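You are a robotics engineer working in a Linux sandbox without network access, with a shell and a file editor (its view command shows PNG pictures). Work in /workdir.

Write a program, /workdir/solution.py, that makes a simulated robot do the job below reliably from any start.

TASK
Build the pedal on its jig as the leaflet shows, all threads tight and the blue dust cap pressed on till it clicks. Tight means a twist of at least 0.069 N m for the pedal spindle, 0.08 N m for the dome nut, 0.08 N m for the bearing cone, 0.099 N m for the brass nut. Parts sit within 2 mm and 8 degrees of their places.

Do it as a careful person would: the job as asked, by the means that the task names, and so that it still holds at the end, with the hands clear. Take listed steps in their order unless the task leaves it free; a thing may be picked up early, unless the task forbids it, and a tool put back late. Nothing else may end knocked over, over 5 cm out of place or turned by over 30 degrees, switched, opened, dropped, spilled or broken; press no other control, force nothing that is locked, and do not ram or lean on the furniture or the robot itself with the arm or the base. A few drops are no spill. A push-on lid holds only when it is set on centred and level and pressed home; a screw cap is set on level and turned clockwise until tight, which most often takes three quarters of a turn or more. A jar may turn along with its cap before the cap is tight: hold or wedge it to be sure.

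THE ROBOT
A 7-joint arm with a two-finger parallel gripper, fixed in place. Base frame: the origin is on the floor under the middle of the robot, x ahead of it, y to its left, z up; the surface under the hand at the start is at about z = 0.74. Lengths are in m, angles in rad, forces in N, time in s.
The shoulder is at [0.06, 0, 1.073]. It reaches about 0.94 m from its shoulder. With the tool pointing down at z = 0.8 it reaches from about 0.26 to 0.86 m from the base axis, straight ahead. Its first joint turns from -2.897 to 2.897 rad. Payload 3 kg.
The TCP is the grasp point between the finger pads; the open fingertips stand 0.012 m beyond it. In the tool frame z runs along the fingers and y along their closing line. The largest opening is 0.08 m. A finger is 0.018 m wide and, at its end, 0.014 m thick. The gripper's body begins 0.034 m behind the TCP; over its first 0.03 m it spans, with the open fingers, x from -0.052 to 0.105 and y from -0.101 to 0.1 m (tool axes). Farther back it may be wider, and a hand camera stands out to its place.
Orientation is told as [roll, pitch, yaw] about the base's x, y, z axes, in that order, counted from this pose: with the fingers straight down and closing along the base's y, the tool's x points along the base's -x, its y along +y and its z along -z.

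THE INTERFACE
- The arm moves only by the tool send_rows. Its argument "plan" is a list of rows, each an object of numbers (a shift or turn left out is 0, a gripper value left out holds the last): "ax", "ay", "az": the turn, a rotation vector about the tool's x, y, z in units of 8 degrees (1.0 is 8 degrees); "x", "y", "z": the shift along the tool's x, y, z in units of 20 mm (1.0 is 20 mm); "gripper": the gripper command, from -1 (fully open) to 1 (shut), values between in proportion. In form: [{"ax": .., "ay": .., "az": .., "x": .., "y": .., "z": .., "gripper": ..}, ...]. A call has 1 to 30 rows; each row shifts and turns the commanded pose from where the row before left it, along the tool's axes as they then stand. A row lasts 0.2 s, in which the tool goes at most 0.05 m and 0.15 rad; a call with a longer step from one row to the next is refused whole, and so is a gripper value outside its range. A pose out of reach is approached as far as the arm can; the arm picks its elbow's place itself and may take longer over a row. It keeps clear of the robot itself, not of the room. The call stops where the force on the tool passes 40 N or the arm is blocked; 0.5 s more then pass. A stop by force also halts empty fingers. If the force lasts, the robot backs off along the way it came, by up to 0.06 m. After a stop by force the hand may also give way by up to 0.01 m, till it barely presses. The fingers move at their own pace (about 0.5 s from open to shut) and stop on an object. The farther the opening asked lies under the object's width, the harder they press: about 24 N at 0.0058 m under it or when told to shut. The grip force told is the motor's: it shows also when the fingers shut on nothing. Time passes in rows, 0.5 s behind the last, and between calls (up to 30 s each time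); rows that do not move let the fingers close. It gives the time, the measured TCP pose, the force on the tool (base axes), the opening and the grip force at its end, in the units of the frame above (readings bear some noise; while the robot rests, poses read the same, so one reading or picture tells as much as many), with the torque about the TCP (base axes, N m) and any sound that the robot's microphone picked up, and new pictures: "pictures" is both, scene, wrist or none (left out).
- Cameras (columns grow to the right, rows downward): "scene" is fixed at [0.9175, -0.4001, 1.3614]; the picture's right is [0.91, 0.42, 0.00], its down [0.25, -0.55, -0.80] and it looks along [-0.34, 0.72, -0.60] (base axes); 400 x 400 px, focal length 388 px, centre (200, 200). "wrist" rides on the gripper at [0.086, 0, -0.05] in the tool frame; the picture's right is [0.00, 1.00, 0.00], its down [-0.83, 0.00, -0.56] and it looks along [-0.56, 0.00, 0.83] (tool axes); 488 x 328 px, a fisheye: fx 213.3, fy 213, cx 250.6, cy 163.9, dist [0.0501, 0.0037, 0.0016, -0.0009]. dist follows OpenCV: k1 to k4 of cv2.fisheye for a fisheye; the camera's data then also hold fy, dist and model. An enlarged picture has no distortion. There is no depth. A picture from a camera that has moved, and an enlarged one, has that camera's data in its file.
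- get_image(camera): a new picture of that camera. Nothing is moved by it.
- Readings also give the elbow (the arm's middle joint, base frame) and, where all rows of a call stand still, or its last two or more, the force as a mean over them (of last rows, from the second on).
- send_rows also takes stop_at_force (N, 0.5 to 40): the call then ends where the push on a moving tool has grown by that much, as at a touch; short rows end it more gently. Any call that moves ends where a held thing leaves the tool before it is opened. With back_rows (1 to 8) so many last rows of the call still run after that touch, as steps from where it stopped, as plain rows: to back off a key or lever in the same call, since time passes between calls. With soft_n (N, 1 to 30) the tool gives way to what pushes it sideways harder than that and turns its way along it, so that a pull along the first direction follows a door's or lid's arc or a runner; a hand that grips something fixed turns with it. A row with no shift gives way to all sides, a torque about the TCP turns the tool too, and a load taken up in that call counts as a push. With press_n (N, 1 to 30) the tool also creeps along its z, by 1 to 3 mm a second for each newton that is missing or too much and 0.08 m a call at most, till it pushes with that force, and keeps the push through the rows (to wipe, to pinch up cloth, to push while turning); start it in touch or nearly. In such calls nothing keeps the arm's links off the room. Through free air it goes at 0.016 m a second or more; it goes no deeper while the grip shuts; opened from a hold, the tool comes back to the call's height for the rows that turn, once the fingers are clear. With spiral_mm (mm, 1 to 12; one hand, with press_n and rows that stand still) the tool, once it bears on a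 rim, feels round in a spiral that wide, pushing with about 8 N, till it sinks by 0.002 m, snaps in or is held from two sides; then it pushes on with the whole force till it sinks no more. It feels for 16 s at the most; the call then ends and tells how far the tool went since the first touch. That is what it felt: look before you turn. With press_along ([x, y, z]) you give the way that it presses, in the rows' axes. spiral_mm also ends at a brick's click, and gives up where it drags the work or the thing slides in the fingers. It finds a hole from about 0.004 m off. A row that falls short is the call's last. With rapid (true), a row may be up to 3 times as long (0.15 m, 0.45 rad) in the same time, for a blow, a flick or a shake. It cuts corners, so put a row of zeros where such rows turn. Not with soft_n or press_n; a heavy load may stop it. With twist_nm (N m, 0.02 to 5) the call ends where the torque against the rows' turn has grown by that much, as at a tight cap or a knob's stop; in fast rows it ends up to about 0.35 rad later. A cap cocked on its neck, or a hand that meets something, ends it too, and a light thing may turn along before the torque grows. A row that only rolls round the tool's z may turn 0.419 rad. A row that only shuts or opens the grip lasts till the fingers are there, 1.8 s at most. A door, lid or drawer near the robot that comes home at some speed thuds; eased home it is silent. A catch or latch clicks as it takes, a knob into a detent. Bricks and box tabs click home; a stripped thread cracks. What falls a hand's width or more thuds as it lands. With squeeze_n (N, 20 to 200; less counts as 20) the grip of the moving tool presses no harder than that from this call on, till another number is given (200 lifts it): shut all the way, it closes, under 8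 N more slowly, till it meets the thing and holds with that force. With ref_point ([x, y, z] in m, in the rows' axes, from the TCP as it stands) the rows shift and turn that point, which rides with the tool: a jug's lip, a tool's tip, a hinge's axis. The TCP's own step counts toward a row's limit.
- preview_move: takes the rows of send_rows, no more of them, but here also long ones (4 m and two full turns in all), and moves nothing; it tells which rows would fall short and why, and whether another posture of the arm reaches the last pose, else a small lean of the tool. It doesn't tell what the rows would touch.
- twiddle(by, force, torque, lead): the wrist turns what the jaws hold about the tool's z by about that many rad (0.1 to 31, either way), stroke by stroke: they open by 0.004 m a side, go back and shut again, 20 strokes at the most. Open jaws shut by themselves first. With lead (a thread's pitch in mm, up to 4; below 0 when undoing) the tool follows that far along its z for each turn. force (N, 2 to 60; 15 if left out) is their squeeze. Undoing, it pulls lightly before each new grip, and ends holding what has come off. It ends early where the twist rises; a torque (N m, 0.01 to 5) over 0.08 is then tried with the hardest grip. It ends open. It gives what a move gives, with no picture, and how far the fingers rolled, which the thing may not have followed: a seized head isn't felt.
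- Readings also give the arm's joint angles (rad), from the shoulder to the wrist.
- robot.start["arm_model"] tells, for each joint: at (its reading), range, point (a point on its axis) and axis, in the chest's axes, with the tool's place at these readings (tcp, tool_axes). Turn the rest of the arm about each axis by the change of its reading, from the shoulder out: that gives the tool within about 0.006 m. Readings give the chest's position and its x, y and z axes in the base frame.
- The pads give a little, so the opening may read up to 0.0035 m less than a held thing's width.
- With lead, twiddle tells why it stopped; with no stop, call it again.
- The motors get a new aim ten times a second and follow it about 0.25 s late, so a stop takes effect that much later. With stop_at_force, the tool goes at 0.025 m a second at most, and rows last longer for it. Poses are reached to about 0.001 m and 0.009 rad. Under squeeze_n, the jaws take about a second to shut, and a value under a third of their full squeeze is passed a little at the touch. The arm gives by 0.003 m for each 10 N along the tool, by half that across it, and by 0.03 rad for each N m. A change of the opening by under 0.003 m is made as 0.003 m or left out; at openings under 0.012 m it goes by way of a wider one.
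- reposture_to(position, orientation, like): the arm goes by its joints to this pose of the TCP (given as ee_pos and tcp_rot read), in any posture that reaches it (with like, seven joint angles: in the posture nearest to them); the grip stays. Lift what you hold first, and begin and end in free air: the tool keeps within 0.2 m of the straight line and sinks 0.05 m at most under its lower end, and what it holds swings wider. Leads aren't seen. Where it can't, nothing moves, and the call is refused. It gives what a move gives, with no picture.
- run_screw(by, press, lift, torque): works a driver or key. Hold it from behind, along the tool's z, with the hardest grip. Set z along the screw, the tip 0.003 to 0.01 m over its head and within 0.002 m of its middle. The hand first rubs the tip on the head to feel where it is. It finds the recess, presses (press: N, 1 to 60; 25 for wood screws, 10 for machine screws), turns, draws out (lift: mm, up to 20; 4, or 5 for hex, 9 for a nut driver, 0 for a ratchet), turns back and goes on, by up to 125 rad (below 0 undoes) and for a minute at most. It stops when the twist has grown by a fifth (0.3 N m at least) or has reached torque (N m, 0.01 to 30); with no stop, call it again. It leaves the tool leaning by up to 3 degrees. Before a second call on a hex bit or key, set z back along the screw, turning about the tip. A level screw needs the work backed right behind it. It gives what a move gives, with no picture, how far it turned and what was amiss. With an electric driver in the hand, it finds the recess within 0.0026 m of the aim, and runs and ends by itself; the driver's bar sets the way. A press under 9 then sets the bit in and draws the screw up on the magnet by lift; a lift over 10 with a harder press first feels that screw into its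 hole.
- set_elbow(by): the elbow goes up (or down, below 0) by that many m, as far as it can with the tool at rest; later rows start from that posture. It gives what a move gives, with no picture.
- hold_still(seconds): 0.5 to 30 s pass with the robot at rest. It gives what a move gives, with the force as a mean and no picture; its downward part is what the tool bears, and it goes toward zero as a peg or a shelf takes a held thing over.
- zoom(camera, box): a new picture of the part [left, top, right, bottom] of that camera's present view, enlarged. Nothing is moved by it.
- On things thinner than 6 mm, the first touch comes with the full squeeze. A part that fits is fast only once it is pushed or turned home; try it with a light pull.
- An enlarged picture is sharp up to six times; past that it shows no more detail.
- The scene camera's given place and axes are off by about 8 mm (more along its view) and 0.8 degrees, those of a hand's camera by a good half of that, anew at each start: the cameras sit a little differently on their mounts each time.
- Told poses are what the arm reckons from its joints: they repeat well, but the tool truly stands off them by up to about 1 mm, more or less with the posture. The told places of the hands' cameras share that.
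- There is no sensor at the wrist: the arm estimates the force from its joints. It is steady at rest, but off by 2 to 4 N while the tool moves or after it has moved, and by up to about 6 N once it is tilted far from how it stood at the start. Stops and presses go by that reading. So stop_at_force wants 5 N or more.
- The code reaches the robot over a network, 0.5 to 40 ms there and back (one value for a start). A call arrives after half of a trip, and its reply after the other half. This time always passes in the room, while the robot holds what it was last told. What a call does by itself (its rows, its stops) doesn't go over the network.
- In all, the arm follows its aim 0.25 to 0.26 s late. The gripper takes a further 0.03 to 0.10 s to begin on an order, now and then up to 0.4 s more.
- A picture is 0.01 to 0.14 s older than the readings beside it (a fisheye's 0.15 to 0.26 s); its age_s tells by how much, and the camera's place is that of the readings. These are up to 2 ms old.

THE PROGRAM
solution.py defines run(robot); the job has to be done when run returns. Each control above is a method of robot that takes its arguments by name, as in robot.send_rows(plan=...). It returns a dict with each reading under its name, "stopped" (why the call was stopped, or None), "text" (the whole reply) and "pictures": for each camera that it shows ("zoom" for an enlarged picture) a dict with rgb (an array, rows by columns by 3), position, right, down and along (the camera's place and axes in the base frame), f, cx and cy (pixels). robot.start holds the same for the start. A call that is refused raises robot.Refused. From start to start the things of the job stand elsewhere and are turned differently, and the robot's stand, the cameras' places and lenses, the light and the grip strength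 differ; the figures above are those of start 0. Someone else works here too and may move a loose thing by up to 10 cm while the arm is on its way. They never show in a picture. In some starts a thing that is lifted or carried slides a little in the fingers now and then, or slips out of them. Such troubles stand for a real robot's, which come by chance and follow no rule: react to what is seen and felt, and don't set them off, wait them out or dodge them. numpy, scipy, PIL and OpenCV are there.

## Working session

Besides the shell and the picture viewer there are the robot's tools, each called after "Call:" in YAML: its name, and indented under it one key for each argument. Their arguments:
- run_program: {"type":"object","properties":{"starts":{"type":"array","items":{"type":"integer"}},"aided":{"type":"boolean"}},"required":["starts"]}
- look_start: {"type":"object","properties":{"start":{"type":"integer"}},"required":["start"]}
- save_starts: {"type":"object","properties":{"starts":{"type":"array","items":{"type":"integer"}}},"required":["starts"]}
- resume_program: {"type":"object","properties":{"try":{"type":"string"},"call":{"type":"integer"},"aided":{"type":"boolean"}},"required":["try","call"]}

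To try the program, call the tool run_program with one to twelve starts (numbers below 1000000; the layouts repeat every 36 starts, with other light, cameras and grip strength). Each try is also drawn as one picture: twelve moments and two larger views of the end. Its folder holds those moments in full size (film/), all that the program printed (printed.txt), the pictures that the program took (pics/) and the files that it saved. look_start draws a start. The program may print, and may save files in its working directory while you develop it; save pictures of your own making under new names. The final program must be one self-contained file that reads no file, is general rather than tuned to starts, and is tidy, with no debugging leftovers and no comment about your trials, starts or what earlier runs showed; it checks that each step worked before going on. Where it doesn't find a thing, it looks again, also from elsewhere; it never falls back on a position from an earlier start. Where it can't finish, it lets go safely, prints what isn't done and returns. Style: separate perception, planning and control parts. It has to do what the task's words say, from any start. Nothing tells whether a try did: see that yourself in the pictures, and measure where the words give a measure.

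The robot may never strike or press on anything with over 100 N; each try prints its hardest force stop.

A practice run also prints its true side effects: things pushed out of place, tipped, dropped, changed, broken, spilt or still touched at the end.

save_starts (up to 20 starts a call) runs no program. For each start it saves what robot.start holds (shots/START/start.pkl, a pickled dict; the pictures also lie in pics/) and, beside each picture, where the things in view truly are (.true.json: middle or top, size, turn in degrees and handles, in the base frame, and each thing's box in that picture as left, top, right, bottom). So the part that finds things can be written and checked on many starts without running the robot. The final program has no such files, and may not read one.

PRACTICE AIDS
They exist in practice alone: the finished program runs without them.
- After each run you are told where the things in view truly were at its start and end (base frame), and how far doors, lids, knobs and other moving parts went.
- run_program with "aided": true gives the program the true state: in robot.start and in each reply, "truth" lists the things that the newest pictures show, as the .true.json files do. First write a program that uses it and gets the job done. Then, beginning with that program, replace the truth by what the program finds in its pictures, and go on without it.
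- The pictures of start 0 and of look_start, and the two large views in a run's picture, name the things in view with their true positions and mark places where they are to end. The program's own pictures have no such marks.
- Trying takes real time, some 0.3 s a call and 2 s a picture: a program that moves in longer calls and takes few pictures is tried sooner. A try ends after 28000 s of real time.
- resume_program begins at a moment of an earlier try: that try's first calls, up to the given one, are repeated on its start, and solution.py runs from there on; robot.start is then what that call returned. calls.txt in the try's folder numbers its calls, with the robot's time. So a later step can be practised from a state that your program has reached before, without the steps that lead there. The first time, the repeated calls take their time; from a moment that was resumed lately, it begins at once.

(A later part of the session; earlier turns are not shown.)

```bash
cd /workdir && cat src/44_grasp.py
```

```text
@dataclass(eq=False)
class Grip:
    """One way in which the jaws can hold a kind of part."""

    hold: Pose          # the part in the tool's frame
    contact: np.ndarray     # the point of the part that lies between the pads
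    width: float
    cost: float = 0


@dataclass
class Stop:
    """A place where the jaws open or shut, reached by a straight way down."""

    tool: Pose
    rise: float         # length of the way down
    opening: float
    joints: np.ndarray
    cost: float
    onward: list        # poses through which the tool goes on from there


@dataclass
class Plan:
    pose: Pose          # the part's pose as the grip takes it
    grip: Grip
    pick: Stop
    place: Stop

    @property
    def cost(self):
        return self.grip.cost + self.pick.cost + self.place.cost


# Points of the pad (tool's x and z, mm) that can take the contact, and what each costs.
PADS = ((0, 4, 0), (0, 8, 0.3), (4.5, 8.5, 0.9), (-4.5, 8.5, 0.9), (5, 9.3, 2), (-5, 9.3, 2), (0, 10.5, 3),
        (5.5, 10.3, 4), (-5.5, 10.3, 4))
# Gap between each open finger and the part, margin to other things, and what each costs.
ROOMS = ((5 * MM, 3.5 * MM, 0), (3 * MM, 1.6 * MM, 0.9), (4 * MM, 0.8 * MM, 2), (1.8 * MM, 0.8 * MM, 3))
EASY, HARD = 6, 18  # costs of plans: up to the first no detour is sought, from the second on none is tried
HOVER = 9           # mm over its mate at which a part is lined up
BLADE_GAP = 2.5 * MM    # between a part and the blade that comes down behind it


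@functools.cache
def grips(kind):
    found = []
    for i, (line, width, points) in enumerate(kind.pinches):
        down = X if line[2] else -Z
        base = np.column_stack([np.cross(line, down), line, down])
        for j, point in enumerate(np.array(points) * MM):
            sides = (0, 180) if point[:2].any() else (0,)
            for lean, side in itertools.product(range(-180, 180, 5), sides):
                R = base @ rot(lean * DEG * Y) @ rot(side * DEG * Z)
                for x, z, cost in PADS:
                    hold = Pose(point - R @ [x * MM, 0, z * MM], R).inv()
                    found.append(Grip(hold, point, width * MM, 1.5 * i + 0.5 * j + cost))
    return found


def lean_of(tool):
    return math.acos(np.clip(-tool.R[2, 2], -1, 1))


def wrist_cost(joints):
    """Prefers postures with the last joint near the middle of its range and the arm not at full stretch."""
    return 0.08 * (joints[6] + 0.785) ** 2 + 0.15 * joints[2] ** 2 + 3 * max(0, 0.85 - joints[3])


def cheapest_stop(stops):
    return min(filter(None, stops), key=lambda stop: stop.cost, default=None)


class Planner:
    """Finds grips that suit both the place where a part lies and the place where it is to go."""

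    def __init__(self, world, kinematics):
        self.world, self.kinematics = world, kinematics
        self.failures = []      # tool poses at which something went wrong

    def space(self, without=()):
        return Space(self.world, self.kinematics, self.world.bodies(without))

    def doubt(self, tool):
        """The cost of going where something went wrong before."""
        return sum(4 for failed in self.failures if np.dot(tool.gap(failed), (50, 3)) < 1)

    def fitting(self, part, step, limit=HARD, ignoring=()):
        """The best way to take a part straight to its step, or None."""
        space = self.space([part, *ignoring])
        return self.cheapest(space, part, lambda grip: self.lean_cost(grip, step),
                             lambda grip: self.install(space, part, grip, step), limit)

    def transfer(self, part, ignoring=()):
        """The best way to take a part to a roomy spot and leave it there more upright, or None."""
        space = self.space([part, *ignoring])
        spots = self.spots(part, space)
        plan = self.cheapest(space, part, lambda grip: self.landing(grip, part.kind)[0],
                             lambda grip: next(self.set_downs(space, part, grip, spots), None), 60)
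        if plan and (plan.place.tool @ plan.grip.hold).tilt > 45 * DEG:
            least = math.inf
            for stop in itertools.islice(self.set_downs(space, part, plan.grip, spots), 30):
                pose = stop.tool @ plan.grip.hold
                cost = self.prospect(space, part, self.world.settled(part, pose) or pose)
                if cost + stop.cost < least:
                    plan.place, least = stop, cost + stop.cost
                if cost < 1:
                    break
        return plan

    def prospect(self, space, part, pose, depth=15):
        """How much dearer than in the open it will be to turn the part up from that pose."""
        alone = Space(self.world, self.kinematics, [(part.shape, pose)])
        options = sorted(((cost + self.landing(grip, part.kind)[0], seen_as, grip)
                          for cost, seen_as, grip in self.candidates(part.kind, pose)), key=rating)
        feasible = (cost for cost, seen_as, grip in options[:depth] if self.pick(space, alone, seen_as, grip))
        return next(feasible, options[0][0] + 10) - options[0][0]

    def obstacle(self, part, step=None):
        """Another loose part without which this one could be moved, or fitted with ease; or None."""
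        near = self.world.seat(step).p if step else part.centre
        others = [other for other in self.world.loose() if other is not part and other.pose is not None
                  and np.linalg.norm((other.centre - near)[:2]) < 0.16 and not self.world.on_peg(other)]
        for other in sorted(others, key=lambda other: np.linalg.norm(other.centre - near)):
            if self.fitting(part, step, EASY, [other]) if step else self.transfer(part, [other]):
                return other
        return None

    def awkward(self):
        """Rehearses the steps to come. Gives the stray parts that would be hard to take or in the way."""
        world = copy.copy(self.world)
        world.parts = [part if part in world.built else copy.copy(part) for part in world.parts]
        world.built = list(world.built)
        real, rehearsal, found = dict(zip(world.parts, self.world.parts)), Planner(world, self.kinematics), []
        for step in STEPS[len(world.built):]:
            part = world.part_for(step)
            if part.pose is not None and not world.on_peg(part) and not rehearsal.fitting(part, step, EASY):
                found.append(rehearsal.obstacle(part, step) or part)
                found[-1].pose = None
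            part.pose = world.seat(step)
            world.built.append(part)
        return [real[part] for part in found]

    def cheapest(self, space, part, least_cost, place, limit):
        """The best plan that costs less than the limit. `place` gives the stop where a grip ends."""
        alone = Space(self.world, self.kinematics, [(part.shape, part.pose)])
        place, best, patience = functools.cache(place), None, 20
        options = [(cost + least_cost(grip), pose, grip) for cost, pose, grip in self.candidates(part.kind, part.pose)]
        for bound, pose, grip in sorted(options, key=rating):
            if bound > limit or patience == 0:
                break
            pick = self.pick(space, alone, pose, grip)
            if pick and place(grip):
                plan, patience = Plan(pose, grip, pick, place(grip)), patience - 1
                if plan.cost < limit:
                    best, limit = plan, plan.cost
        return best

    def candidates(self, kind, pose):
        """Grips of a part in that pose that keep the hand above the table, with their least costs."""
        if not kind.period:
            toward = pose.R[2] if 10 * DEG < pose.tilt < 170 * DEG else self.world.jig.pose.R[:, 0] @ pose.R
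            pose = pose @ Pose(R=rot(heading(toward) * Z))
        options = grips(kind)
        tools = [grip.hold.inv() for grip in options]
        Rs, ps = np.array([tool.R for tool in tools]), np.array([tool.p for tool in tools])
        outline = np.vstack([HAND.hull, FINGERS[1].hull, FINGERS[-1].hull])
        found = []
        for twin in kind.twins:
            seen_as = pose @ twin
            ups = seen_as.R[2] @ Rs
            lean, slant = np.arccos(np.clip(-ups[:, 2], -1, 1)), np.arcsin(np.clip(np.abs(ups[:, 1]), 0, 1))
            low = (ups @ outline.T).min(1) + seen_as(ps)[:, 2]
            for i in np.flatnonzero((lean < 66 * DEG) & (slant < 32 * DEG) & (low > self.world.level + 0.4 * MM)):
                found.append((options[i].cost + self.pick_cost(lean[i], slant[i]), seen_as, options[i]))
        return found

    @staticmethod
    def pick_cost(lean, slant):
        return (lean / (30 * DEG)) ** 2 + lean / (60 * DEG) + (slant / (15 * DEG)) ** 2

    @staticmethod
    def lean_cost(grip, step):
        off = abs(lean_of(grip.hold) / DEG - step.lean)
        return (off / 25) ** 2 + off / 30 + 0.4 * (off > 1) if off < (11 if step.lean else 96) else math.inf

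    @staticmethod
    def room(space, tools, width):
        """The best opening with which the hand fits at all the poses, and its cost; or None."""
        def fitting(gap, margin, cost):
            opening = min(max(width + 2 * gap, 0.0125), 0.08)
            return all(space.hand_fits(tool, opening, margin) for tool in tools) and (opening, cost)

        tightest = fitting(*ROOMS[-1])
        return next(filter(None, itertools.starmap(fitting, ROOMS[:-1])), tightest) if tightest else None

    @staticmethod
    def shade(space, tool, points):
        """The share of the points that other things hide from the hand's camera."""
        return np.mean(hidden_from((tool @ CAMERA_MOUNT).p, points, space.bodies))

    def stop(self, space, tool, rise, width, cost, onward=()):
        """The stop at a tool pose, if the hand and the arm can get down to it."""
        above = [tool.shifted(height * MM * Z) for height in (0, 7, 15, 30, 50, 80, 120)]
        room = self.kinematics.within_reach(tool) and self.room(space, above + list(onward), width)
        if not room:
            return None
        top = tool.shifted(rise * Z)
        joints = space.posture(top)
        postures = joints is not None and self.kinematics.follow(joints, between(top, tool, 0.05, 1) + list(onward))
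        if not postures or not space.arm_fits(postures[-1]):
            return None
        cost += room[1] + self.doubt(tool) + max(map(wrist_cost, [joints, postures[-1]]))
        return Stop(tool, rise, room[0], joints, cost, onward)

    def pick(self, space, alone, pose, grip):
        tool, (shape, _) = pose @ grip.hold.inv(), alone.bodies[0]
        if not (self.kinematics.within_reach(tool) and space.hand_fits(tool, grip.width + 3.6 * MM, 0.8 * MM)
                and alone.hand_fits(tool, grip.width + 1.4 * MM, 0.4 * MM)):
            return None
        rise = max(pose(shape.hull)[:, 2].max() - tool.p[2] + 0.022, 0.02)
        cost = self.pick_cost(lean_of(tool), math.asin(abs(tool.R[2, 1])))
        stop = self.stop(space, tool, rise, grip.width, cost)
        if stop is None or not all(alone.hand_fits(tool.shifted(s * rise * Z), stop.opening) for s in (0.25, 0.5, 0.75)):
            return None
        stop.cost += 3 * self.shade(space, tool.shifted(rise * Z), pose(shape.core[:12]))
        return stop

    def install(self, space, part, grip, step):
        """The best stop at which the hand can let a part go onto the pedal."""
        world = self.world
        depth = step.release - (step.deepest or step.seat)
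        heights = step.release - depth * steps(depth, 2.5 if depth > 5 else 1)
        seats = [world.seat(step, height) for height in heights]
        crowd = Space(world, self.kinematics, [body for body in world.bodies(world.fixed()) if body in space.bodies])
        if any(crowd.touches(part.shape, seat, 3 * MM) for seat in seats[::-3]):
            return None
        if step.thread:
            return self.first_stroke(space, step, grip)
        found = []
        for turn in part.kind.turns[::1 if part.kind.period else 2]:
            tools = [seat @ turn @ grip.hold.inv() for seat in seats]
            for gap, margin, _ in ROOMS:
                free = list(itertools.takewhile(lambda tool: space.hand_fits(tool, grip.width + 2 * gap, margin), tools))
                if free:
                    cost = 1.2 * (len(tools) - len(free)) / (len(tools) - 1) + self.lean_cost(grip, step)
                    cost += 0.2 * abs(tools[0].R[:, 1] @ world.jig.pose.R[:, 0])
                    found.append((cost, free[-1], (step.entry + HOVER - heights[len(free) - 1]) * MM))
        best = None
        for cost, tool, rise in sorted(found, key=rating):
            stop = (best is None or cost < best.cost) and self.stop(space, tool, rise, grip.width, cost)
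            if stop:
                stop.cost += self.shade(space, tool, seats[-1](part.shape.core[:12]))
                best = stop if best is None or stop.cost < best.cost else best
        return best

    def first_stroke(self, space, step, grip):
        """The stop at which a held part meets its thread, with room to give it the first turn."""
        tool = self.world.seat(step, step.thread.bites) @ grip.hold.inv()
        for extra, middles in enumerate(((0, 180), (90, 270), (45, 135, 225, 315))):
            stop = self.stroke(space, step, tool, grip.width, middles)
            if stop:
                stop.cost += extra + self.lean_cost(grip, step)
                return stop
        return None

    def screwing(self, space, step):
        """The stop from which the later strokes on a thread begin, at their lowest."""
        tool = Pose(self.world.seat(step, step.thread.level(step.seat)).p, tool_axes(0))
        return self.stroke(space, step, tool, KINDS[step.part].pinches[0][1] * MM, (0, 180))

    def stroke(self, space, step, tool, width, middles):
        """The best stop for a stroke about the thread's axis that is centred on one of the headings."""
        axis, found = self.world.seat(step).p, []
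        for middle in middles:
            start = tool.turned((self.world.jig.pose.yaw + middle * DEG + SWEEP / 2 - facing(tool)) * Z, axis)
            turned = [start.turned(-share * SWEEP * Z, axis) for share in (0.25, 0.5, 0.75, 1)]
            found.append(self.stop(space, start, (step.entry + HOVER - step.thread.bites) * MM, width, 0, turned))
        return cheapest_stop(found)

    def pressing(self, space, step):
        """The stop at which the shut fingertips rest on top of a part that is in its seat."""
        top = self.world.seat(step).p + (KINDS[step.part].shape.high[2] + TIPS) * Z
        found = [self.stop(space, Pose(top, tool_axes(yaw * DEG)), 0.02, 0, 0) for yaw in range(0, 360, 45)]
        return cheapest_stop(found)

    @staticmethod
    @functools.cache
    def landing(grip, kind):
        """The cost, the hand's lean and the TCP's height for setting a part down as upright as can be."""
        size = kind.shape.high - kind.shape.low
        leans = np.arange(-55, 56, 5) * DEG
        ups = np.stack([-np.sin(leans), 0 * leans, -np.cos(leans)], 1)
        heights = -(ups @ grip.hold(kind.shape.hull).T).min(1)
        clear = heights + np.minimum((ups @ HAND.hull.T).min(1) - 3 * MM, (ups @ FINGERS[1].hull.T).min(1) - 0.7 * MM) > 0
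        best = math.inf, 0, 0
        for lean, up, height in zip(leans[clear], ups[clear] @ grip.hold.R, heights[clear]):
            rest = kind.nearest_rest(up)
            topple, on_end = math.acos(min(1, rest @ up)) / DEG, abs(rest[2]) > 0.9
            stays = topple < (6 if on_end and size[2] > 0.035 else 24) and not (on_end and size.min() < 0.22 * size[2])
            tilt = 1 - (abs(rest[2]) if kind.reversible else rest[2])
            best = min(best, (100 * (not stays) + 14 * tilt + 0.15 * topple + (lean / (30 * DEG)) ** 2, lean, height))
        return best

    def spots(self, part, space):
        """Bare places on the table within easy reach, roomiest first."""
        world, points = self.world, self.world.jig.pose(0.02 * lattice(19, 15, 0))
        edge = np.array([cv2.pointPolygonTest(np.float32(world.table[:, :2]), point[:2], True) for point in points])
        gap = cKDTree(space.cloud[:, :2]).query(points[:, :2])[0] - part.shape.radius / 2
        tall = cKDTree(space.cloud[space.heights > world.level + 0.04, :2]).query(points[:, :2])[0]
        reach = np.linalg.norm((points - self.kinematics.shoulder)[:, :2], axis=1)
        from_jig = np.linalg.norm(points - world.jig.pose.p, axis=1)
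        merit = np.minimum(gap, 0.05) + 0.5 * np.minimum(tall, 0.11) + 0.4 * np.minimum(edge, 0.09) - 0.03 * from_jig \
            - 0.4 * np.maximum(np.abs(reach - 0.57) - 0.1, 0)
        merit[(edge < 0.045) | (gap < 0.02) | (from_jig < 0.1) | (reach > 0.76)] = -np.inf
        found = []
        while len(found) < 6 and merit.max() > -np.inf:
            found.append(points[merit.argmax()])
            merit[np.linalg.norm(points - found[-1], axis=1) < 0.045] = -np.inf
        return found

    def set_downs(self, space, part, grip, spots):
        """The stops at which the hand can leave a part on the table, spot by spot, the better ones first."""
        cost, lean, height = self.landing(grip, part.kind)
        for rank, spot in enumerate(spots if cost < math.inf else []):
            found = []
            for yaw in heading(spot - self.kinematics.shoulder) + np.arange(-180, 180, 30) * DEG:
                tool = Pose(spot + (height + 0.3 * MM) * Z, tool_axes(yaw, lean))
                tool = tool.shifted((spot - (tool @ grip.hold)(part.shape.centre)) * [1, 1, 0])
                found.append(self.stop(space, tool, 0.02, grip.width, cost + 0.3 * rank))
            yield from sorted(filter(None, found), key=lambda stop: stop.cost)

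    def refuge(self, part, grip, peg):
        """A stop at which a held part goes back into the pose that it had on its peg, or else onto a bare spot."""
        space = self.space()
        stops = [self.stop(space, peg @ turn @ grip.hold.inv(), 0.03, grip.width, 0) for turn in part.kind.turns if peg]
        return cheapest_stop(stops) or next(self.set_downs(space, part, grip, self.spots(part, space)), None)

    def sweep(self, part, paddle):
        """The best way to take a reflector and push a small part with it to where the jaws can reach that."""
        space = self.space([part, paddle])
        pushes = sorted(self.pushes(space, part, paddle.shape), key=rating)

        def place(grip):
            stops = (self.stop(space, start @ turn @ grip.hold.inv(), 0.015, grip.width, cost,
                               [start.shifted(s * push) @ turn @ grip.hold.inv() for s in (0.25, 0.5, 0.75, 1)])
                     for cost, start, push in pushes for turn in paddle.kind.turns)
            return cheapest_stop(itertools.islice(filter(None, stops), 4))

        return self.cheapest(self.space([paddle]), paddle, lambda grip: pushes[0][0], place, 40) if pushes else None

    def pushes(self, space, part, blade):
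        """Straight pushes with a blade that free a part: their cost, the blade's first pose and its shift."""
        floor, gap = self.world.floor(part.centre), BLADE_GAP
        for angle in np.arange(0, 360, 10) * DEG:
            way, side = along(angle), along(angle + math.pi / 2)
            behind = part.centre + way * (((part.pose(part.shape.hull) - part.centre) @ way).min() - gap - blade.high[0])
            starts = [(abs(off) / 2, upright([*(behind + off * MM * side)[:2], floor + 1.5 * MM], angle))
                      for off in (0, 2, -2, 4, -4)]
            for length in np.arange(5, 65, 5) * MM:
                starts = [(cost, start) for cost, start in starts if not any(
                    space.touches(blade, start.shifted(d * way), MM, 0) for d in (length + gap, length - 5 * MM))]
                end = part.pose.shifted(length * way)
                if not starts or space.touches(part.shape, end.shifted(1.5 * MM * Z), 0.4 * MM, 0):
                    break
                floors = self.world.floor(end(part.shape.centre) + 4 * MM * lattice(1, 1, 0))
                if np.ptp(floors) < MM:
                    dearer = self.prospect(space, part, end.shifted((floors[0] - floor) * Z), 500)
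                    if dearer < 10:
                        extra = dearer + 20 * length + 4 * (floors[0] < floor)
                        yield from ((cost + extra, start, (length + gap) * way) for cost, start in starts)
                    if dearer < 3:
                        break

    def station(self, space, eye, yaw, lean=0.0):
        """A tool pose and posture with the camera at a point, or as little nearer the robot as need be."""
        R = tool_axes(yaw, lean)
        inward = unit((self.kinematics.shoulder - eye) * [1, 1, 0])
        for shift in (0, 0.03, 0.06, -0.03, 0.1, -0.06, 0.15, -0.1, 0.2, -0.15):
            tool = Pose(eye + shift * inward - R @ CAMERA_MOUNT.p, R)
            joints = space.posture(tool) if space.hand_fits(tool, 0.08, 12 * MM) else None
            if joints is not None:
                return tool, joints
        return None

    def viewpoint(self, space, points, joints, other_eye=None):
        """A tool pose and posture for a clear, near look at the points, from another side than `other_eye`."""
        centre, top = points.mean(0), points[:, 2].max()
        options = []
        for yaw, (back, lean), height in itertools.product(
                np.arange(0, 360, 20) * DEG, ((0.01, 0), (0.06, 0), (0.06, 20), (0, -15)), (0.035, 0.07, 0.11, 0.16, 0.22)):
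            tool = Pose([*(centre - back * along(yaw))[:2], top + height], tool_axes(yaw, lean * DEG))
            sight = (tool @ CAMERA_MOUNT).p - centre
            cost = 14 * np.linalg.norm(sight) + abs(lean) / 40 + 3 * max(0, 0.6 - unit(sight)[2])
            if other_eye is not None:
                apart = math.acos(np.clip(unit(sight) @ unit(other_eye - centre), -1, 1))
                cost += 5 * max(0, 0.75 - apart) + 0.3 * apart
            options.append((cost, tool))
        best = math.inf, None
        for cost, tool in sorted(options, key=rating):
            way_down = (space.hand_fits(tool.shifted(height * Z), 0.08, 10 * MM) for height in (0, 0.03, 0.06))
            if cost < best[0] and self.kinematics.within_reach(tool) and all(way_down):
                cost += 5 * self.shade(space, tool, points) + self.doubt(tool)
                posture = space.posture(tool) if cost < best[0] else None
                if posture is not None:
                    cost += 0.15 * abs(posture - joints).max() + 3 * max(0, 0.85 - posture[3])
                    best = min(best, (cost, (tool, posture)), key=rating)
        return best[1]
```

```bash
cd /workdir && for r in 88 112 115 110; do echo "== $r"; grep -E "dome|TROUBLE|REFUSED|left the tool|thud|END|awkward|release" runs/033_start$r/log.txt | awk '/STEP 0 /{s=1} /STEP 10 /{s=0} !s' | cut -c1-150 | head -34; done
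```

```text
== 88
  42  56 survey #1 25.6s rod plate (-47.9 -114.8 0.2 y173.3 t0.3); cap (-33.1 -174.6 -1.0 y44.8 t1.3); block (207.2 -180.2 67.6 y93.7 t179.5); block N
  83  79 awkward ['block', 'dome nut', 'dome nut']
 119  88 TROUBLE the block lies otherwise than it seemed o35.3 F0.1
 120  89 awkward ['block', 'dome nut', 'dome nut']
 155 114  release (-100.8 82.6 0.3 y-73.6 t0.1)
 166 122  look #9 dome nut s0.83 flat (5.8 53.8 0.0 y74.8 t0.2) moved 2.1 0.3s
 166 122  plan transfer dome nut c2.4 w11 pad[0 8] pick f104 l-5 o19 > f105 l-5 z0 o21 0.4s
 192 141  release (159.7 -179.4 0.4 y-164.7 t0.4)
 196 146  look #12 dome nut s0.79 flat (159.5 -179.4 0.2 y-164.6 t0.1) moved 0.2 0.3s
 202 149  look #13 dome nut s0.80 flat (99.2 -160.2 5.7 y159.0 t90.1) moved 1.0 0.3s
 202 149  plan transfer dome nut c15.8 w13 pad[0 8] pick f115 l0 o23 > f81 l0 z6 o23 0.5s
 226 168  release (79.6 -186.6 6.2 y29.4 t89.8)
 234 173  look #16 dome nut s0.84 flat (79.2 -186.0 5.7 y-54.2 t90.1) moved 0.7 0.3s
 234 173  plan transfer dome nut c15.8 w13 pad[0 8] pick f81 l0 o23 > f81 l0 z6 o23 0.2s
 234 173 awkward ['dome nut']
 238 176  look #17 dome nut s0.81 flat (79.6 -185.7 5.7 y-66.5 t90.1) moved 0.5 0.3s
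 238 176  plan transfer dome nut c15.8 w13 pad[0 8] pick f81 l0 o23 > f81 l0 z6 o23 0.3s
 263 196  release (78.8 -185.6 5.8 y25.9 t89.8)
 271 201  look #20 dome nut s0.82 flat (78.8 -185.1 5.7 y-58.9 t90.1) moved 0.6 0.3s
 271 201  plan transfer dome nut c15.8 w13 pad[0 8] pick f81 l0 o23 > f81 l0 z6 o23 0.2s
 271 201 awkward ['dome nut']
 276 204  look #21 dome nut s0.82 flat (78.8 -185.1 5.7 y111.8 t90.1) moved 0.1 0.3s
 276 204  plan transfer dome nut c15.8 w13 pad[0 8] pick f81 l0 o23 > f81 l0 z6 o23 0.3s
 298 221  release (78.8 -186.2 5.8 y126.2 t89.7)
 307 226  look #24 dome nut s0.80 flat (78.8 -185.7 5.7 y-75.2 t90.1) moved 0.6 0.3s
 307 226  plan transfer dome nut c15.8 w13 pad[0 8] pick f81 l0 o23 > f81 l0 z6 o23 0.2s
 342 249  release (-0.6 0.6 41.8 y-145.2 t0.4)
 548 327  release (0.1 -0.2 57.9 y-90.2 t0.2)
 596 357  release (0.3 -0.5 128.8 y119.9 t0.3)
 649 389  release (-0.4 1.1 60.5 y-179.8 t0.3)
 698 424  release (-0.2 0.3 69.7 y-89.8 t0.3)
 749 457  release (30.6 0.7 73.5 y0.1 t0.1)
 780 479 TROUBLE there is no way for the arm o25.1 F24.8
 794 488  release (20.3 -117.0 1.0 y-90.6 t0.3)
== 112
  39  54 survey #1 31.3s rod plate (-69.9 29.4 9.0 y177.4 t4.3); cap (-35.6 86.2 -1.0 y45.0 t1.5); block (10.5 -177.9 -0.6 y-49.6 t0.5); block (22.3 -
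  39  54 awkward ['dome nut', 'dome nut']
  71  57  look #2 dome nut s0.77 flat (10.2 20.9 10.1 y123.1 t0.1) moved 1.9 0.5s
  71  57  plan transfer dome nut NONE 0.8s
  71  57  plan transfer dome nut NONE 0.3s
  71  57  plan transfer dome nut NONE 0.3s
  71  57  plan transfer dome nut NONE 0.3s
  71  57  plan transfer dome nut NONE 0.3s
  71  57  plan transfer dome nut NONE 0.2s
  81  63  plan sweep dome nut c10.5 w4 pad[-5  8] pick f88 l0 o14 > f45 l0 z11 o14 4.4s
 133 103  release (132.0 -16.9 10.2 y179.4 t0.7)
 140 108  look #8 dome nut s0.20 FREE (-27.5 47.3 20.8 y-105.8 t94.4) moved 20.0 0.4s
 147 111  look #9 dome nut s0.18 FREE (-27.5 46.7 21.6 y-105.8 t94.6) moved 20.9 1.0s
 155 114  look #10 dome nut s0.16 FREE (-27.6 46.6 21.4 y-106.6 t94.5) moved 20.8 1.6s
 155 114 TROUBLE the dome nut is not where it was o80.0 F0.1
 168 138 survey #11 2.9s rod plate (-70.0 29.4 9.2 y177.4 t4.3); cap (-35.6 86.2 -0.9 y45.0 t1.7); block (10.5 -177.2 -0.6 y-49.9 t0.2); block (22.4 -
 168 138 awkward ['dome nut', 'dome nut']
 192 141  look #12 dome nut s0.83 flat (3.3 75.3 5.6 y-177.0 t90.1) moved 1.6 0.3s
 192 141  plan transfer dome nut NONE 0.3s
 192 141  plan transfer dome nut NONE 0.1s
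 192 141  plan transfer dome nut NONE 0.1s
 192 141  plan transfer dome nut NONE 0.1s
 192 141  plan transfer dome nut NONE 0.1s
 192 141  plan transfer dome nut NONE 0.1s
 198 144  plan sweep dome nut c4.2 w4 pad[0 4] pick f89 l-5 o14 > f95 l-5 z1 o14 12.5s
 253 179  release (132.4 -17.3 9.9 y179.6 t0.9)
 259 184  look #17 dome nut s0.84 flat (18.0 78.1 5.6 y143.6 t90.0) moved 0.8 0.3s
 259 184  plan transfer dome nut c17.8 w13 pad[-5  9] pick f-133 l5 o19 > f174 l5 z6 o23 0.4s
 283 199  release (-54.4 -120.8 5.6 y-171.8 t89.8)
 292 204  look #20 dome nut s0.78 flat (-54.6 -121.0 5.6 y-55.8 t90.1) moved 0.3 0.3s
 292 204  plan transfer dome nut c15.9 w13 pad[0 8] pick f174 l0 o23 > f84 l0 z6 o23 0.2s
 298 207  look #21 dome nut s0.80 flat (32.1 91.0 0.1 y52.2 t0.1) moved 1.4 0.3s
 298 207  plan transfer dome nut c1.8 w11 pad[-5  8] pick f-97 l-10 o21 > f169 l-10 z0 o21 0.2s
 330 226  release (-340.3 -40.2 0.1 y-100.0 t0.2)
== 115
  68  62 survey #1 8.8s rod plate (-325.3 64.5 0.9 y-54.8 t6.7); cap (-13.4 -153.7 -0.3 y-180.0 t0.5); block (45.2 -127.9 -0.1 y53.1 t0.1); block (160
  68  62 awkward ['block', 'dome nut']
 118  80 REFUSED reposture_to it found no way there; nothing moved
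 133  89  release (-56.6 -100.4 0.4 y152.5 t0.4)
 157 103  look #7 dome nut s0.87 flat (21.7 -5.1 10.1 y-130.1 t0.2) moved 0.5 0.4s
 157 103  plan transfer dome nut NONE 0.8s
 157 103  plan transfer dome nut NONE 0.3s
 157 103  plan transfer dome nut NONE 0.3s
 157 103  plan transfer dome nut NONE 0.2s
 157 103  plan transfer dome nut NONE 0.2s
 162 106  plan sweep dome nut c12.6 w4 pad[5 8] pick f-90 l0 o14 > f170 l0 z11 o14 8.8s
 212 134  release (124.4 0.5 10.9 y-178.0 t0.1)
 219 139  look #12 dome nut s0.07 flat (19.4 -38.3 5.5 y-66.9 t90.0) moved 8.1 0.3s
 224 142  look #13 dome nut s0.09 flat (5.3 -44.7 5.5 y-48.1 t90.0) moved 6.0 0.7s
 230 145  look #14 dome nut s0.09 flat (12.8 -38.3 5.4 y-7.0 t90.0) moved 5.9 1.1s
 230 145 TROUBLE the dome nut is not where it was o80.1 F0.1
 254 173 survey #15 2.7s rod plate (-325.3 64.2 0.9 y-54.9 t6.7); cap (-13.6 -153.8 -0.6 y-180.0 t0.5); block (45.5 -128.2 -0.5 y53.1 t0.3); block (-5
 254 173 awkward ['dome nut']
 271 176  look #16 dome nut s0.78 flat (27.3 -76.1 5.6 y-129.7 t90.0) moved 0.9 0.4s
 271 176  plan transfer dome nut c20.3 w13 pad[-5  9] pick f139 l0 o21 > f107 l0 z6 o23 0.6s
 294 191  release (-58.1 73.6 5.8 y121.0 t89.8)
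 308 198  look #19 dome nut s0.81 flat (-58.1 73.6 5.6 y-155.4 t90.0) moved 0.1 0.2s
 308 198  plan transfer dome nut c16.9 w13 pad[-4  8] pick f-72 l-10 o23 > f-42 l-10 z6 o23 0.2s
 308 198 awkward ['dome nut']
 314 201  look #20 dome nut s0.81 flat (-58.1 73.6 5.6 y151.1 t90.0) moved 0.1 0.3s
 314 201  plan transfer dome nut c16.9 w13 pad[-4  8] pick f-72 l-10 o23 > f-42 l-10 z6 o23 0.2s
 335 216  release (-55.9 75.7 5.8 y-6.4 t89.7)
 343 221  look #23 dome nut s0.88 flat (-55.3 75.5 5.6 y164.3 t90.0) moved 0.7 0.3s
 343 221  plan transfer dome nut c16.1 w13 pad[0 8] pick f-43 l0 o23 > f-42 l0 z6 o23 0.2s
 343 221 awkward ['dome nut']
 348 224  look #24 dome nut s0.89 flat (-55.3 75.5 5.6 y-117.4 t90.0) moved 0.0 0.3s
 348 224  plan transfer dome nut c16.1 w13 pad[0 8] pick f-43 l0 o23 > f-42 l0 z6 o23 0.2s
 371 243  release (-55.6 75.2 6.0 y120.5 t90.1)
 379 248  look #27 dome nut s0.88 flat (-55.1 74.6 5.6 y-129.8 t90.0) moved 0.8 0.3s
== 110
  44  54 survey #1 9.9s rod plate (-324.9 32.7 -0.1 y71.4 t0.3); cap (298.0 -118.6 8.3 y44.6 t2.1); block (62.9 -176.1 -1.0 y-25.4 t0.3); block (3.2 8
  44  54 awkward ['dome nut']
  67  57  look #2 dome nut s0.82 flat (27.0 0.9 10.1 y104.4 t0.2) moved 1.0 0.5s
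  67  57  plan transfer dome nut NONE 0.8s
  67  57  plan transfer dome nut NONE 0.3s
  67  57  plan transfer dome nut NONE 0.3s
  67  57  plan transfer dome nut NONE 0.2s
  71  60  plan sweep dome nut c9.5 w4 pad[5 8] pick f92 l0 o14 > f174 l0 z11 o12 10.2s
 130  98  release (159.0 -18.9 10.0 y-177.6 t0.8)
 136 103  look #7 dome nut s0.33 FREE (31.4 -41.6 5.6 y55.3 t83.3) moved 5.7 0.4s
 143 106  look #8 dome nut s0.22 flat (31.7 -41.0 5.9 y-83.3 t90.0) moved 6.2 0.7s
 151 109  look #9 dome nut s0.24 flat (21.0 -39.8 5.3 y-78.9 t90.0) moved 4.1 1.4s
 151 109 TROUBLE the dome nut is not where it was o80.0 F0.1
 164 133 survey #10 3.8s rod plate (-324.6 32.7 0.1 y71.4 t0.1); cap (297.8 -118.5 8.3 y44.6 t0.8); block (63.2 -176.2 -0.9 y-25.5 t0.4); block (3.5 8
 164 133 awkward ['dome nut']
 177 136  look #11 dome nut s0.18 flat (-164.8 -92.7 22.0 y-70.4 t180.0) moved 1.2 0.3s
 181 139  look #12 dome nut s0.21 FREE (-158.7 -85.5 17.6 y-141.9 t103.0) moved 6.9 0.7s
 185 142  look #13 dome nut s0.24 flat (-167.8 -81.1 15.9 y-48.4 t90.0) moved 7.7 1.2s
 185 142 TROUBLE the dome nut is not where it was o80.0 F0.0
 198 166 survey #14 4.9s rod plate (-324.6 32.6 0.3 y71.5 t0.5); cap (297.6 -118.8 8.4 y44.6 t1.9); block (62.9 -175.9 -0.8 y-24.9 t0.5); block (3.1 8
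 198 166 awkward ['dome nut']
 212 169  look #15 dome nut s0.19 flat (-168.4 -89.8 10.0 y89.0 t0.0) moved 1.6 0.3s
 220 174  look #16 dome nut s0.19 flat (-168.3 -90.2 10.6 y90.2 t0.1) moved 1.7 0.8s
 224 177  look #17 dome nut s0.27 flat (-176.3 -90.0 8.4 y117.3 t0.1) moved 7.3 1.3s
 224 177 TROUBLE the dome nut is not where it was o80.0 F0.1
 241 203 survey #18 4.0s rod plate (-324.6 32.6 0.1 y71.5 t0.2); cap (297.8 -117.6 8.5 y44.7 t0.8); block (62.2 -175.9 -0.2 y-25.9 t0.6); block (3.6 8
 241 203 awkward []
 287 229  release (0.1 -0.2 41.5 y-144.9 t0.1)
 559 369  release (0.4 0.1 58.1 y30.1 t0.2)
 611 402  release (0.3 0.5 127.6 y-89.9 t0.3)
 663 434  release (-0.1 0.2 62.8 y179.8 t0.2)
 709 465  release (0.4 0.6 69.4 y-89.6 t0.2)
 760 501  release (28.1 -0.1 74.0 y-0.5 t0.1)
 816 534  release (-31.5 0.6 72.1 y-179.7 t0.0)
```

```bash
cd /workdir; awk '/STEP 9 /{s=1} /STEP 10 /{s=0} s' runs/033_start127/log.txt | cut -c1-175 | head -70; for r in 111 120 80 78 88 112 115 110; do awk '/STEP 9 /{s=1} /STEP 10 /{s=0} s' runs/033_start$r/log.txt | grep -E "release|seat #|short" | cut -c1-110; echo; done
```

```text
 648 421 == STEP 9 cup plate real 905 cpu 78
 656 424  look #60 cup plate s0.81 flat (-220.0 -42.8 24.0 y179.9 t0.1) moved 0.5 0.4s
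 656 424  plan fitting cup plate c0.4 w34 pad[0 4] pick f179 l0 o44 > f-179 l0 z137 o44 0.1s
 661 427  conf #61 s0.86 alone 0.81/338 flat (-220.2 -43.0 23.6 y179.9 t0.1) d [-0.3  0.  -0.4]
 664 431  align 4 [ 0.2 -0.2  0.7] 0.1deg
 669 435  took o33.0/34.0 F22 off [0.1 0.  0.4]
 675 439  hold #62 s0.84 d [-0.3  0.   0.1] [-0.1 -0.2 -0.2] o33.0
 675 439  seat #63 s0.93 (-0.4 1.3 163.3 y-1.1 t0.0) was (-0.5 0.1 163.3 y0.5 t0.0)
 679 443  align 4 [-0.1  0.2  0.6] 0.3deg
 682 444  lower short 4.5 [-1.5, -1.4, 9.3] [ 0.51  0.46  0.1   1.92 -0.06  0.75 -1.69]
 682 444  release (-0.6 2.2 142.0 y178.6 t0.1)
 692 452  line #64 cup plate s0.70 (-0.5 2.2 142.3 y-1.4 t6.8) exp 137.0 0.4s
 695 455  line #65 cup plate s0.70 (-0.3 2.2 142.4 y-1.4 t6.8) exp 137.0 0.8s
 695 455 TROUBLE the cup plate is not in its seat o80.1 F0.0
 697 456 == STEP 9 cup plate real 958 cpu 81
 699 459  look #66 cup plate s0.76 FREE (0.2 2.2 142.3 y-1.3 t7.0) moved 0.5 0.2s
 702 462  look #67 cup plate s0.74 FREE (0.4 2.2 142.1 y-1.4 t7.0) moved 0.7 0.5s
 702 462  plan fitting cup plate c0.8 w34 pad[0 4] pick f178 l7 o44 > f178 l0 z137 o44 0.2s
 712 466  conf #68 s0.70 alone 0.67/315 FREE (0.2 2.1 142.2 y178.6 t7.0) d [-0.2  0.1  0.1]
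 715 470  align 4 [-0.4  0.4 -0.7] 0.3deg
 721 474  took o33.0/34.0 F23 off [0.4 0.  0. ]
 723 478  hold #69 s0.84 d [-0.64 -0.   -0.02] [-0.3  0.1  0.1] o33.0
 723 478  seat #70 s0.93 (-0.3 1.3 163.3 y-1.4 t0.0) was (-0.4 1.3 163.3 y-1.1 t0.0)
 727 482  align 4 [-0.5  0.1 -0.7] 0.2deg
 730 483  lower short 4.7 [-1.1, -1.5, 8.3] [ 0.49  0.46  0.11  1.93 -0.07  0.74 -1.69]
 730 483  release (-0.4 1.7 142.2 y178.8 t0.1)
 739 491  line #71 cup plate s0.69 (-0.4 1.9 142.3 y-1.2 t6.7) exp 137.0 0.5s
 743 494  line #72 cup plate s0.69 (-0.3 1.9 142.3 y-1.3 t6.8) exp 137.0 0.8s
 743 494 TROUBLE the cup plate is not in its seat o80.1 F0.1
 745 495 == STEP 9 cup plate real 1014 cpu 85
 747 498  look #73 cup plate s0.76 FREE (0.1 1.7 142.4 y-1.2 t7.0) moved 0.5 0.2s
 750 501  look #74 cup plate s0.74 FREE (0.1 1.6 142.2 y-1.2 t7.0) moved 0.6 0.5s
 750 501  plan fitting cup plate c0.8 w34 pad[0 4] pick f178 l7 o44 > f178 l0 z137 o44 0.2s
 758 504  conf #75 s0.72 alone 0.75/317 FREE (-0.1 1.6 142.3 y178.8 t7.0) d [-0.2  0.1  0.1]
 760 506  align 2 [-0.3 -0.3  0.2] 0.1deg
 766 510  took o33.0/34.0 F22 off [ 0.3  0.  -0.1]
 768 514  hold #76 s0.84 d [-0.69  0.   -0.03] [-0.2  0.1 -0.1] o33.0
 768 514  seat #77 s0.95 (-0.3 1.3 163.3 y-1.2 t0.0) was (-0.3 1.3 163.3 y-1.4 t0.0)
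 771 516  align 2 [ 0.2 -0.2 -0.4] 0.3deg
 774 517  lower short 4.6 [1.1, -0.5, 7.8] [ 0.44  0.47  0.16  1.93 -0.11  0.74 -1.67]
 774 517  release (0.2 1.6 142.1 y178.8 t0.3)
 783 525  line #78 cup plate s0.76 (0.2 1.7 142.2 y-1.3 t6.7) exp 137.0 0.5s
 786 528  line #79 cup plate s0.72 (0.3 1.7 142.3 y-1.3 t6.7) exp 137.0 0.7s
 786 528 TROUBLE the cup plate is not in its seat o80.1 F0.0
 788 529 == STEP 9 cup plate real 1068 cpu 89
 790 532  look #80 cup plate s0.76 FREE (0.8 1.7 142.3 y-1.2 t6.9) moved 0.5 0.2s
 793 535  look #81 cup plate s0.67 FREE (0.7 1.4 142.3 y-1.2 t7.0) moved 0.5 0.5s
 793 535  plan fitting cup plate c0.8 w34 pad[0 4] pick f178 l7 o44 > f178 l0 z137 o44 0.2s
 801 538  conf #82 s0.66 alone 0.67/316 FREE (0.6 1.4 142.3 y178.8 t7.0) d [-0.1  0.1  0. ]
 805 542  align 4 [ 0.4 -0.1 -0.1] 0.2deg
 810 546  took o33.0/34.0 F22 off [-0.4  0.  -0. ]
 812 550  hold #83 s0.85 d [-0.66  0.01  0.31] [-0.   0.2 -0. ] o33.0
 812 550  seat #84 s0.80 (-0.3 1.3 163.3 y-1.1 t0.0) was (-0.3 1.3 163.3 y-1.2 t0.0)
 814 552  align 2 [ 0.3 -0.3 -0.3] 0.4deg
 818 553  release (-0.1 0.6 138.6 y178.9 t0.2)
 826 561  line #85 cup plate s0.82 (-0.1 0.2 137.0 y-0.5 t0.1) exp 137.0 0.5s
 884 560  seat #76 s0.86 (-0.4 -0.2 163.3 y-1.0 t0.0) was (-0.8 -0.7 163.3 y-1.3 t0.0)
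 893 566  release (-0.9 -0.3 138.0 y179.0 t0.2)

 803 497  seat #74 s0.91 (-0.1 1.1 163.3 y-2.0 t0.0) was (0.3 -0.2 163.3 y-0.0 t0.0)
 809 500  release (0.1 0.2 137.6 y178.2 t0.2)

 929 551  seat #78 s0.96 (0.6 1.1 163.3 y-2.0 t0.0) was (0.8 0.2 163.3 y-0.4 t0.0)
 937 557  lower short 1.4 [1.7, 0.9, 2.6] [ 0.36  0.72  0.04  1.49 -0.04  0.93 -1.9 ]
 937 557  release (0.7 0.3 138.9 y177.9 t0.0)

 920 582  seat #85 s0.97 (0.8 -0.0 163.3 y-0.0 t0.0) was (0.6 -0.5 163.3 y0.0 t0.0)
 926 585  release (-0.1 0.5 138.4 y179.9 t0.2)

 995 632  seat #86 s0.84 (0.2 1.2 163.3 y-1.8 t0.0) was (0.5 0.4 163.3 y-0.2 t0.0)
1001 635  release (0.1 1.1 138.4 y178.5 t0.3)

1083 667  seat #93 s0.84 (-0.5 1.3 163.3 y-1.2 t0.0) was (-0.2 -0.5 163.3 y2.0 t0.0)
1092 673  lower short 5.0 [-1.5, -1.6, -0.3] [ 0.19  0.66  0.49  1.68 -0.37  0.91 -1.49]
1095 678  seat #95 s0.99 (2.8 0.2 163.3 y1.1 t0.0) was (-0.5 1.3 163.3 y-1.2 t0.0)
1097 682  seat #97 s0.00 (-0.0 0.0 163.3 y0.0 t0.0) was (2.8 0.2 163.3 y1.1 t0.0)
1105 688  release (-0.8 -0.5 138.3 y180.0 t0.5)

1119 688  seat #96 s0.87 (0.2 -0.2 163.3 y-0.9 t0.0) was (0.6 -0.1 163.3 y-1.1 t0.0)
1125 691  release (-0.3 -0.5 137.7 y178.9 t0.2)

 979 644  seat #83 s0.99 (1.3 -0.1 163.3 y-0.5 t0.0) was (-0.2 -0.0 163.3 y-0.8 t0.0)
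 985 647  lower short 8.0 [0.0, 0.0, 1.9] [ 0.52  0.61  0.02  1.67 -0.02  0.85 -1.8 ]
 988 652  seat #85 s0.99 (1.5 -1.2 163.3 y1.5 t0.0) was (1.3 -0.1 163.3 y-0.5 t0.0)
 994 655  lower short 7.9 [0.3, -0.1, 1.9] [ 0.51  0.61  0.04  1.68 -0.04  0.85 -1.83]
 997 660  seat #87 s0.99 (2.5 -1.1 163.3 y1.8 t0.0) was (1.5 -1.2 163.3 y1.5 t0.0)
1006 665  lower short 8.0 [-1.2, 3.1, 1.5] [ 0.5   0.61  0.04  1.68 -0.05  0.84 -1.82]
1009 670  seat #89 s0.98 (1.2 -0.0 163.3 y-0.4 t0.0) was (2.5 -1.1 163.3 y1.8 t0.0)
1015 673  lower short 7.9 [-1.6, 0.9, 2.7] [ 0.5   0.61  0.04  1.66 -0.06  0.86 -1.77]
1018 678  seat #91 s0.99 (1.5 0.0 163.3 y0.2 t0.0) was (1.2 -0.0 163.3 y-0.4 t0.0)
1024 681  lower short 7.9 [0.8, -0.7, 2.3] [ 0.5   0.61  0.05  1.68 -0.08  0.84 -1.78]
1027 686  seat #93 s0.99 (1.5 -1.0 163.3 y2.3 t0.0) was (1.5 0.0 163.3 y0.2 t0.0)
1033 689  lower short 7.9 [0.1, -0.1, 1.9] [ 0.49  0.61  0.06  1.68 -0.1   0.83 -1.79]
1036 694  seat #95 s0.99 (1.5 0.1 163.3 y0.2 t0.0) was (1.5 -1.0 163.3 y2.3 t0.0)
1044 699  release (-0.1 0.3 137.0 y-179.5 t0.1)
```

```bash
cd /workdir && cat src/60_arm.py src/62_hand.py
```

```text
# ----------------------------------------------------------------------------------------------
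# Control
# ----------------------------------------------------------------------------------------------

class Trouble(Exception):
    """A step did not go as planned."""


class Arm:
    """Moves the tool to poses of the calibrated frame and keeps the latest readings."""

    def __init__(self, robot):
        self.robot = robot
        self.kinematics = Kinematics(robot.start)
        self.calibration = Calibration(self.kinematics)
        self.sounds = []
        self._read(robot.start)
        self._aim = self._told

    def _read(self, reply):
        self.joints = np.array(reply['joint angles'], float)
        self.opening, self.squeeze = reply['opening'], reply['gripper_force']
        self.sounds += [line for line in reply.get('text', '').splitlines() if line.startswith('heard')]
        self._told = Pose(reply['ee_pos'], Rotation.from_euler('xyz', reply['tcp_rot']).as_matrix() @ DOWN)
        self._error = self.calibration.arm(self.joints)
        self.pose = self._error @ self._told
        self._settled = False
        return reply

    def sighted(self, tool):
        """Takes the tool's pose from the camera's, which is read more finely."""
        self.pose = tool

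    @property
    def aim(self):
        return self._error @ self._aim

    def settle(self):
        if not self._settled:
            self.wait(0.5)

    def wait(self, seconds):
        self._read(self.robot.hold_still(seconds=seconds))
        self._settled = True

    def _rows(self, poses):
        rows, last = [], self._aim
        for pose in poses:
            pose = self._error.inv() @ pose
            step = last.inv() @ pose
            values = np.r_[step.p / 0.02, rotvec(step.R) / (8 * DEG)]
            rows.append({k: float(v) for k, v in zip(('x', 'y', 'z', 'ax', 'ay', 'az'), values)})
            last = pose
        return rows, last

    def run(self, poses, openings=(), **options):
        """Passes through the poses; gives the reason if the robot stopped on the way.

        `openings` holds pairs of a pose's number and the opening that the jaws get there.
        """
        for first in range(0, len(poses), 30):
            rows, last = self._rows(poses[first:first + 30])
            for number, opening in openings:
                if 0 <= number - first < 30:
                    rows[number - first]['gripper'] = float(np.clip(1 - opening / 0.04, -1, 1))
            before = self._aim
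            reply = self._read(self.robot.send_rows(plan=rows, **options))
            stopped, self._aim = reply['stopped'], last
            if stopped and "row's line" in stopped:
                way = unit(last.p - before.p)
                self._aim = Pose(last.p + way * ((self._told.p - last.p) @ way), last.R)
            elif stopped:
                self._aim = self._told
            slack = 1 if np.linalg.norm(reply['contact_force']) < 6 else 4
            if np.dot(self._aim.gap(self._told), (1 / (3 * MM), 1 / (2 * DEG))) > slack:
                self._aim = self._told
            if stopped:
                return stopped
        return None

    def move(self, target, step=0.035, turn=0.13, **options):
        return self.run(between(self.aim, target, step, turn), **options)

    def shift(self, by, step=0.01, **options):
        return self.move(self.aim.shifted(by), step, **options)

    def grip(self, opening, **options):
        self.run([self.aim], [(0, opening)], **options)
        self._settled = True

    def align(self, target, point, fine=False):
        """Moves to the target and corrects the aim until a point of the tool is plumb with its place there.

        The arm moves in whole millimetres; `fine` lets a slight tilt take a point under the TCP the last of the way.
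        """
        stopped = self.move(target, 0.01)
        for _ in range(6 if fine else 2):
            self.settle()
            point_now = self.pose(point)
            error, lever = (target(point) - point_now) * [1, 1, 0], self.pose.p[2] - point_now[2]
            tilting = fine and lever > 0.025 and np.linalg.norm(error) < 0.9 * MM
            if stopped or np.linalg.norm(error) < (0.3 if tilting else 0.6) * MM:
                break
            stopped = self.move(self.aim.turned(np.cross(error, Z) / lever)) if tilting else self.shift(error)
        return stopped

    def reposture(self, goal):
        """Turns the joints evenly to a posture, in stages short enough to keep the tool near its course."""
        start = self.joints
        for share in steps(np.abs(goal - start)[:6].max(), 1.3)[1:]:
            joints = start + share * (goal - start)
            told = self.kinematics.chain(joints)[2]
            angles = Rotation.from_matrix(told.R @ DOWN).as_euler('xyz')
            try:
                reply = self._read(self.robot.reposture_to(position=told.p.tolist(), orientation=angles.tolist(),
                                                           like=joints.tolist()))
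            except self.robot.Refused:
                return self._retrace(goal)
            self._aim = self._told if reply['stopped'] else told
            if reply['stopped']:
                return reply['stopped']
        return None

    def _retrace(self, goal):
        """Leads the tool along the way that it would take if the joints turned evenly to a posture."""
        change, path = goal - self.joints, [self.aim]
        for share in steps(np.abs(change).max(), 0.1)[1:]:
            path += between(path[-1], self.kinematics.chain(self.joints + share * change)[2], 0.035, 0.13)
        return self.run(path[1:])

    def twiddle(self, **options):
        """Gives whether the twist reached the torque asked for."""
        reply = self._read(self.robot.twiddle(**options))
        self._aim = self._told
        return 'rose to the torque' in reply['text']



class Hand:
    """Travels over the bench, takes parts and lets them go."""

    def __init__(self, arm, planner):
        self.arm, self.planner, self.world = arm, planner, planner.world
        self.part = self.grip = None    # what it holds, and how
        self.peg = None                 # the pose in which that stood on its peg, if it did

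    def holds(self, part, width):
        """Whether the jaws are closed on a part of about that width. A soft one may hardly press back."""
        pressing = self.arm.squeeze > 1 or part.kind.soft
        return pressing and max(width - 5.5 * MM, MM) < self.arm.opening < width + 2.2 * MM

    def check(self, stopped=None, may_touch=False):
        """Raises Trouble if the part is gone from the jaws or a move was cut short."""
        if self.part and ('left the tool' in (stopped or '') or not self.holds(self.part, self.grip.width)):
            name, self.part = self.part.name, None
            raise Trouble(f'the {name} slipped out of the jaws')
        if stopped and not may_touch:
            raise Trouble(stopped)

    def travel(self, goal, joints, opening=None):
        """Goes to a pose over everything in the way. The jaws get their new opening at the top of that way."""
        arm, space = self.arm, self.planner.space()
        load = self.part and (self.part.shape, self.grip.hold)
        changes = opening is not None and abs(opening - arm.opening) > 2 * MM
        openings = np.linspace(arm.opening, opening, 3) if changes else [arm.opening]
        up, across, down = space.route(arm.aim, arm.joints, goal, joints, openings, load)
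        postures = arm.kinematics.follow(arm.joints, up + across + down)
        if not postures or np.abs(postures[-1] - joints).max() > 0.6 or not all(map(space.arm_fits, postures[::2])):
            swing = space.swing(arm.aim, arm.joints, goal, openings, load)
            if swing is None:
                raise Trouble('there is no way for the arm')
            self.check(arm.move(swing[0], 0.03))
            self.check(arm.reposture(swing[1]))
            up, across, down = [], [arm.aim], descent(arm.aim, goal)
        pause = (up + across or [arm.aim])[-1:] * (4 - len(across) if changes else 0)
        stopped = arm.run(up + across + pause + down, [(len(up), opening)] if changes else [])
        if stopped and 'force' in stopped:
            self.planner.failures.append(goal)
        self.check(stopped)
        if np.dot(arm.pose.gap(goal), (1 / (8 * MM), 1 / (5 * DEG))) > 1:
            raise Trouble('the arm fell short')

    def hover(self, stop, opening=None):
        self.travel(stop.tool.shifted(stop.rise * Z), stop.joints, opening)

    def lower(self, z, force, step=5 * MM):
        """Goes straight down until the TCP is at that height or meets that force; gives how far it is short."""
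        start, drop = self.arm.aim, self.arm.pose.p[2] - z
        near, end = (start.shifted(-depth * Z) for depth in (max(drop - 4 * MM, 0), drop))
        path = between(start, near, step, 1) + between(near, end, 1.5 * MM, 1)
        self.check(self.arm.run(path, stop_at_force=force), may_touch=True)
        return self.arm.pose.p[2] - z

    def rise(self, z):
        self.check(self.arm.shift((z - self.arm.pose.p[2]) * Z, 8 * MM))

    def take(self, part, grip, top):
        """From above a part, goes down, grips it and lifts it back to the height `top`."""
        arm, tool = self.arm, part.pose @ grip.hold.inv()
        self.check(arm.align(tool.shifted((top - tool.p[2]) * Z), grip.hold(grip.contact)))
        if self.lower(tool.p[2], 12) < 2.5 * MM:
            arm.settle()
            before, opening = arm.pose.inv() @ part.pose, arm.opening
            arm.grip(grip.width - 4 * MM if part.kind.soft else 0, squeeze_n=part.kind.squeeze)
            if self.holds(part, grip.width):
                R = turn_onto(before.R @ grip.hold.R[1], Y) @ before.R
                hold = Pose(before(grip.contact) * [1, 0, 1] - R @ grip.contact, R)
                self.peg = part.pose if self.world.on_peg(part, 4 * MM) else None
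                self.part, self.grip, part.pose = part, Grip(hold, grip.contact, grip.width), None
                return self.rise(top)
            arm.grip(opening)
        self.planner.failures.append(tool)
        self.rise(top)
        raise Trouble(f'the jaws missed the {part.name}')

    def bring(self, goal, height, force):
        """Lines the held part up at a height over a pose and lowers it there; gives whether it got there."""
        tool = goal @ self.grip.hold.inv()
        self.check(self.arm.align(tool.shifted(height * Z), self.grip.hold.p, self.part.kind.keyed))
        return self.lower(tool.p[2], force, 3 * MM) < 2.5 * MM

    def release(self, opening):
        part, self.part = self.part, None
        part.pose = self.arm.pose @ self.grip.hold
        self.arm.grip(opening)

    def stroke(self, drop, opening):
        """Grips what is between the jaws, turns it clockwise while sinking a little, lets go and turns back."""
        start, shares = self.arm.aim, np.arange(1, 6) / 5
        forth = [start @ Pose(share * drop * Z, rot(share * SWEEP * Z)) for share in shares]
        back = [start @ Pose(drop * Z, rot((1 - share) * SWEEP * Z)) for share in shares]
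        self.check(self.arm.run([start] + forth + forth[-1:] * 2 + back, [(0, 0), (7, opening)], squeeze_n=20))
```

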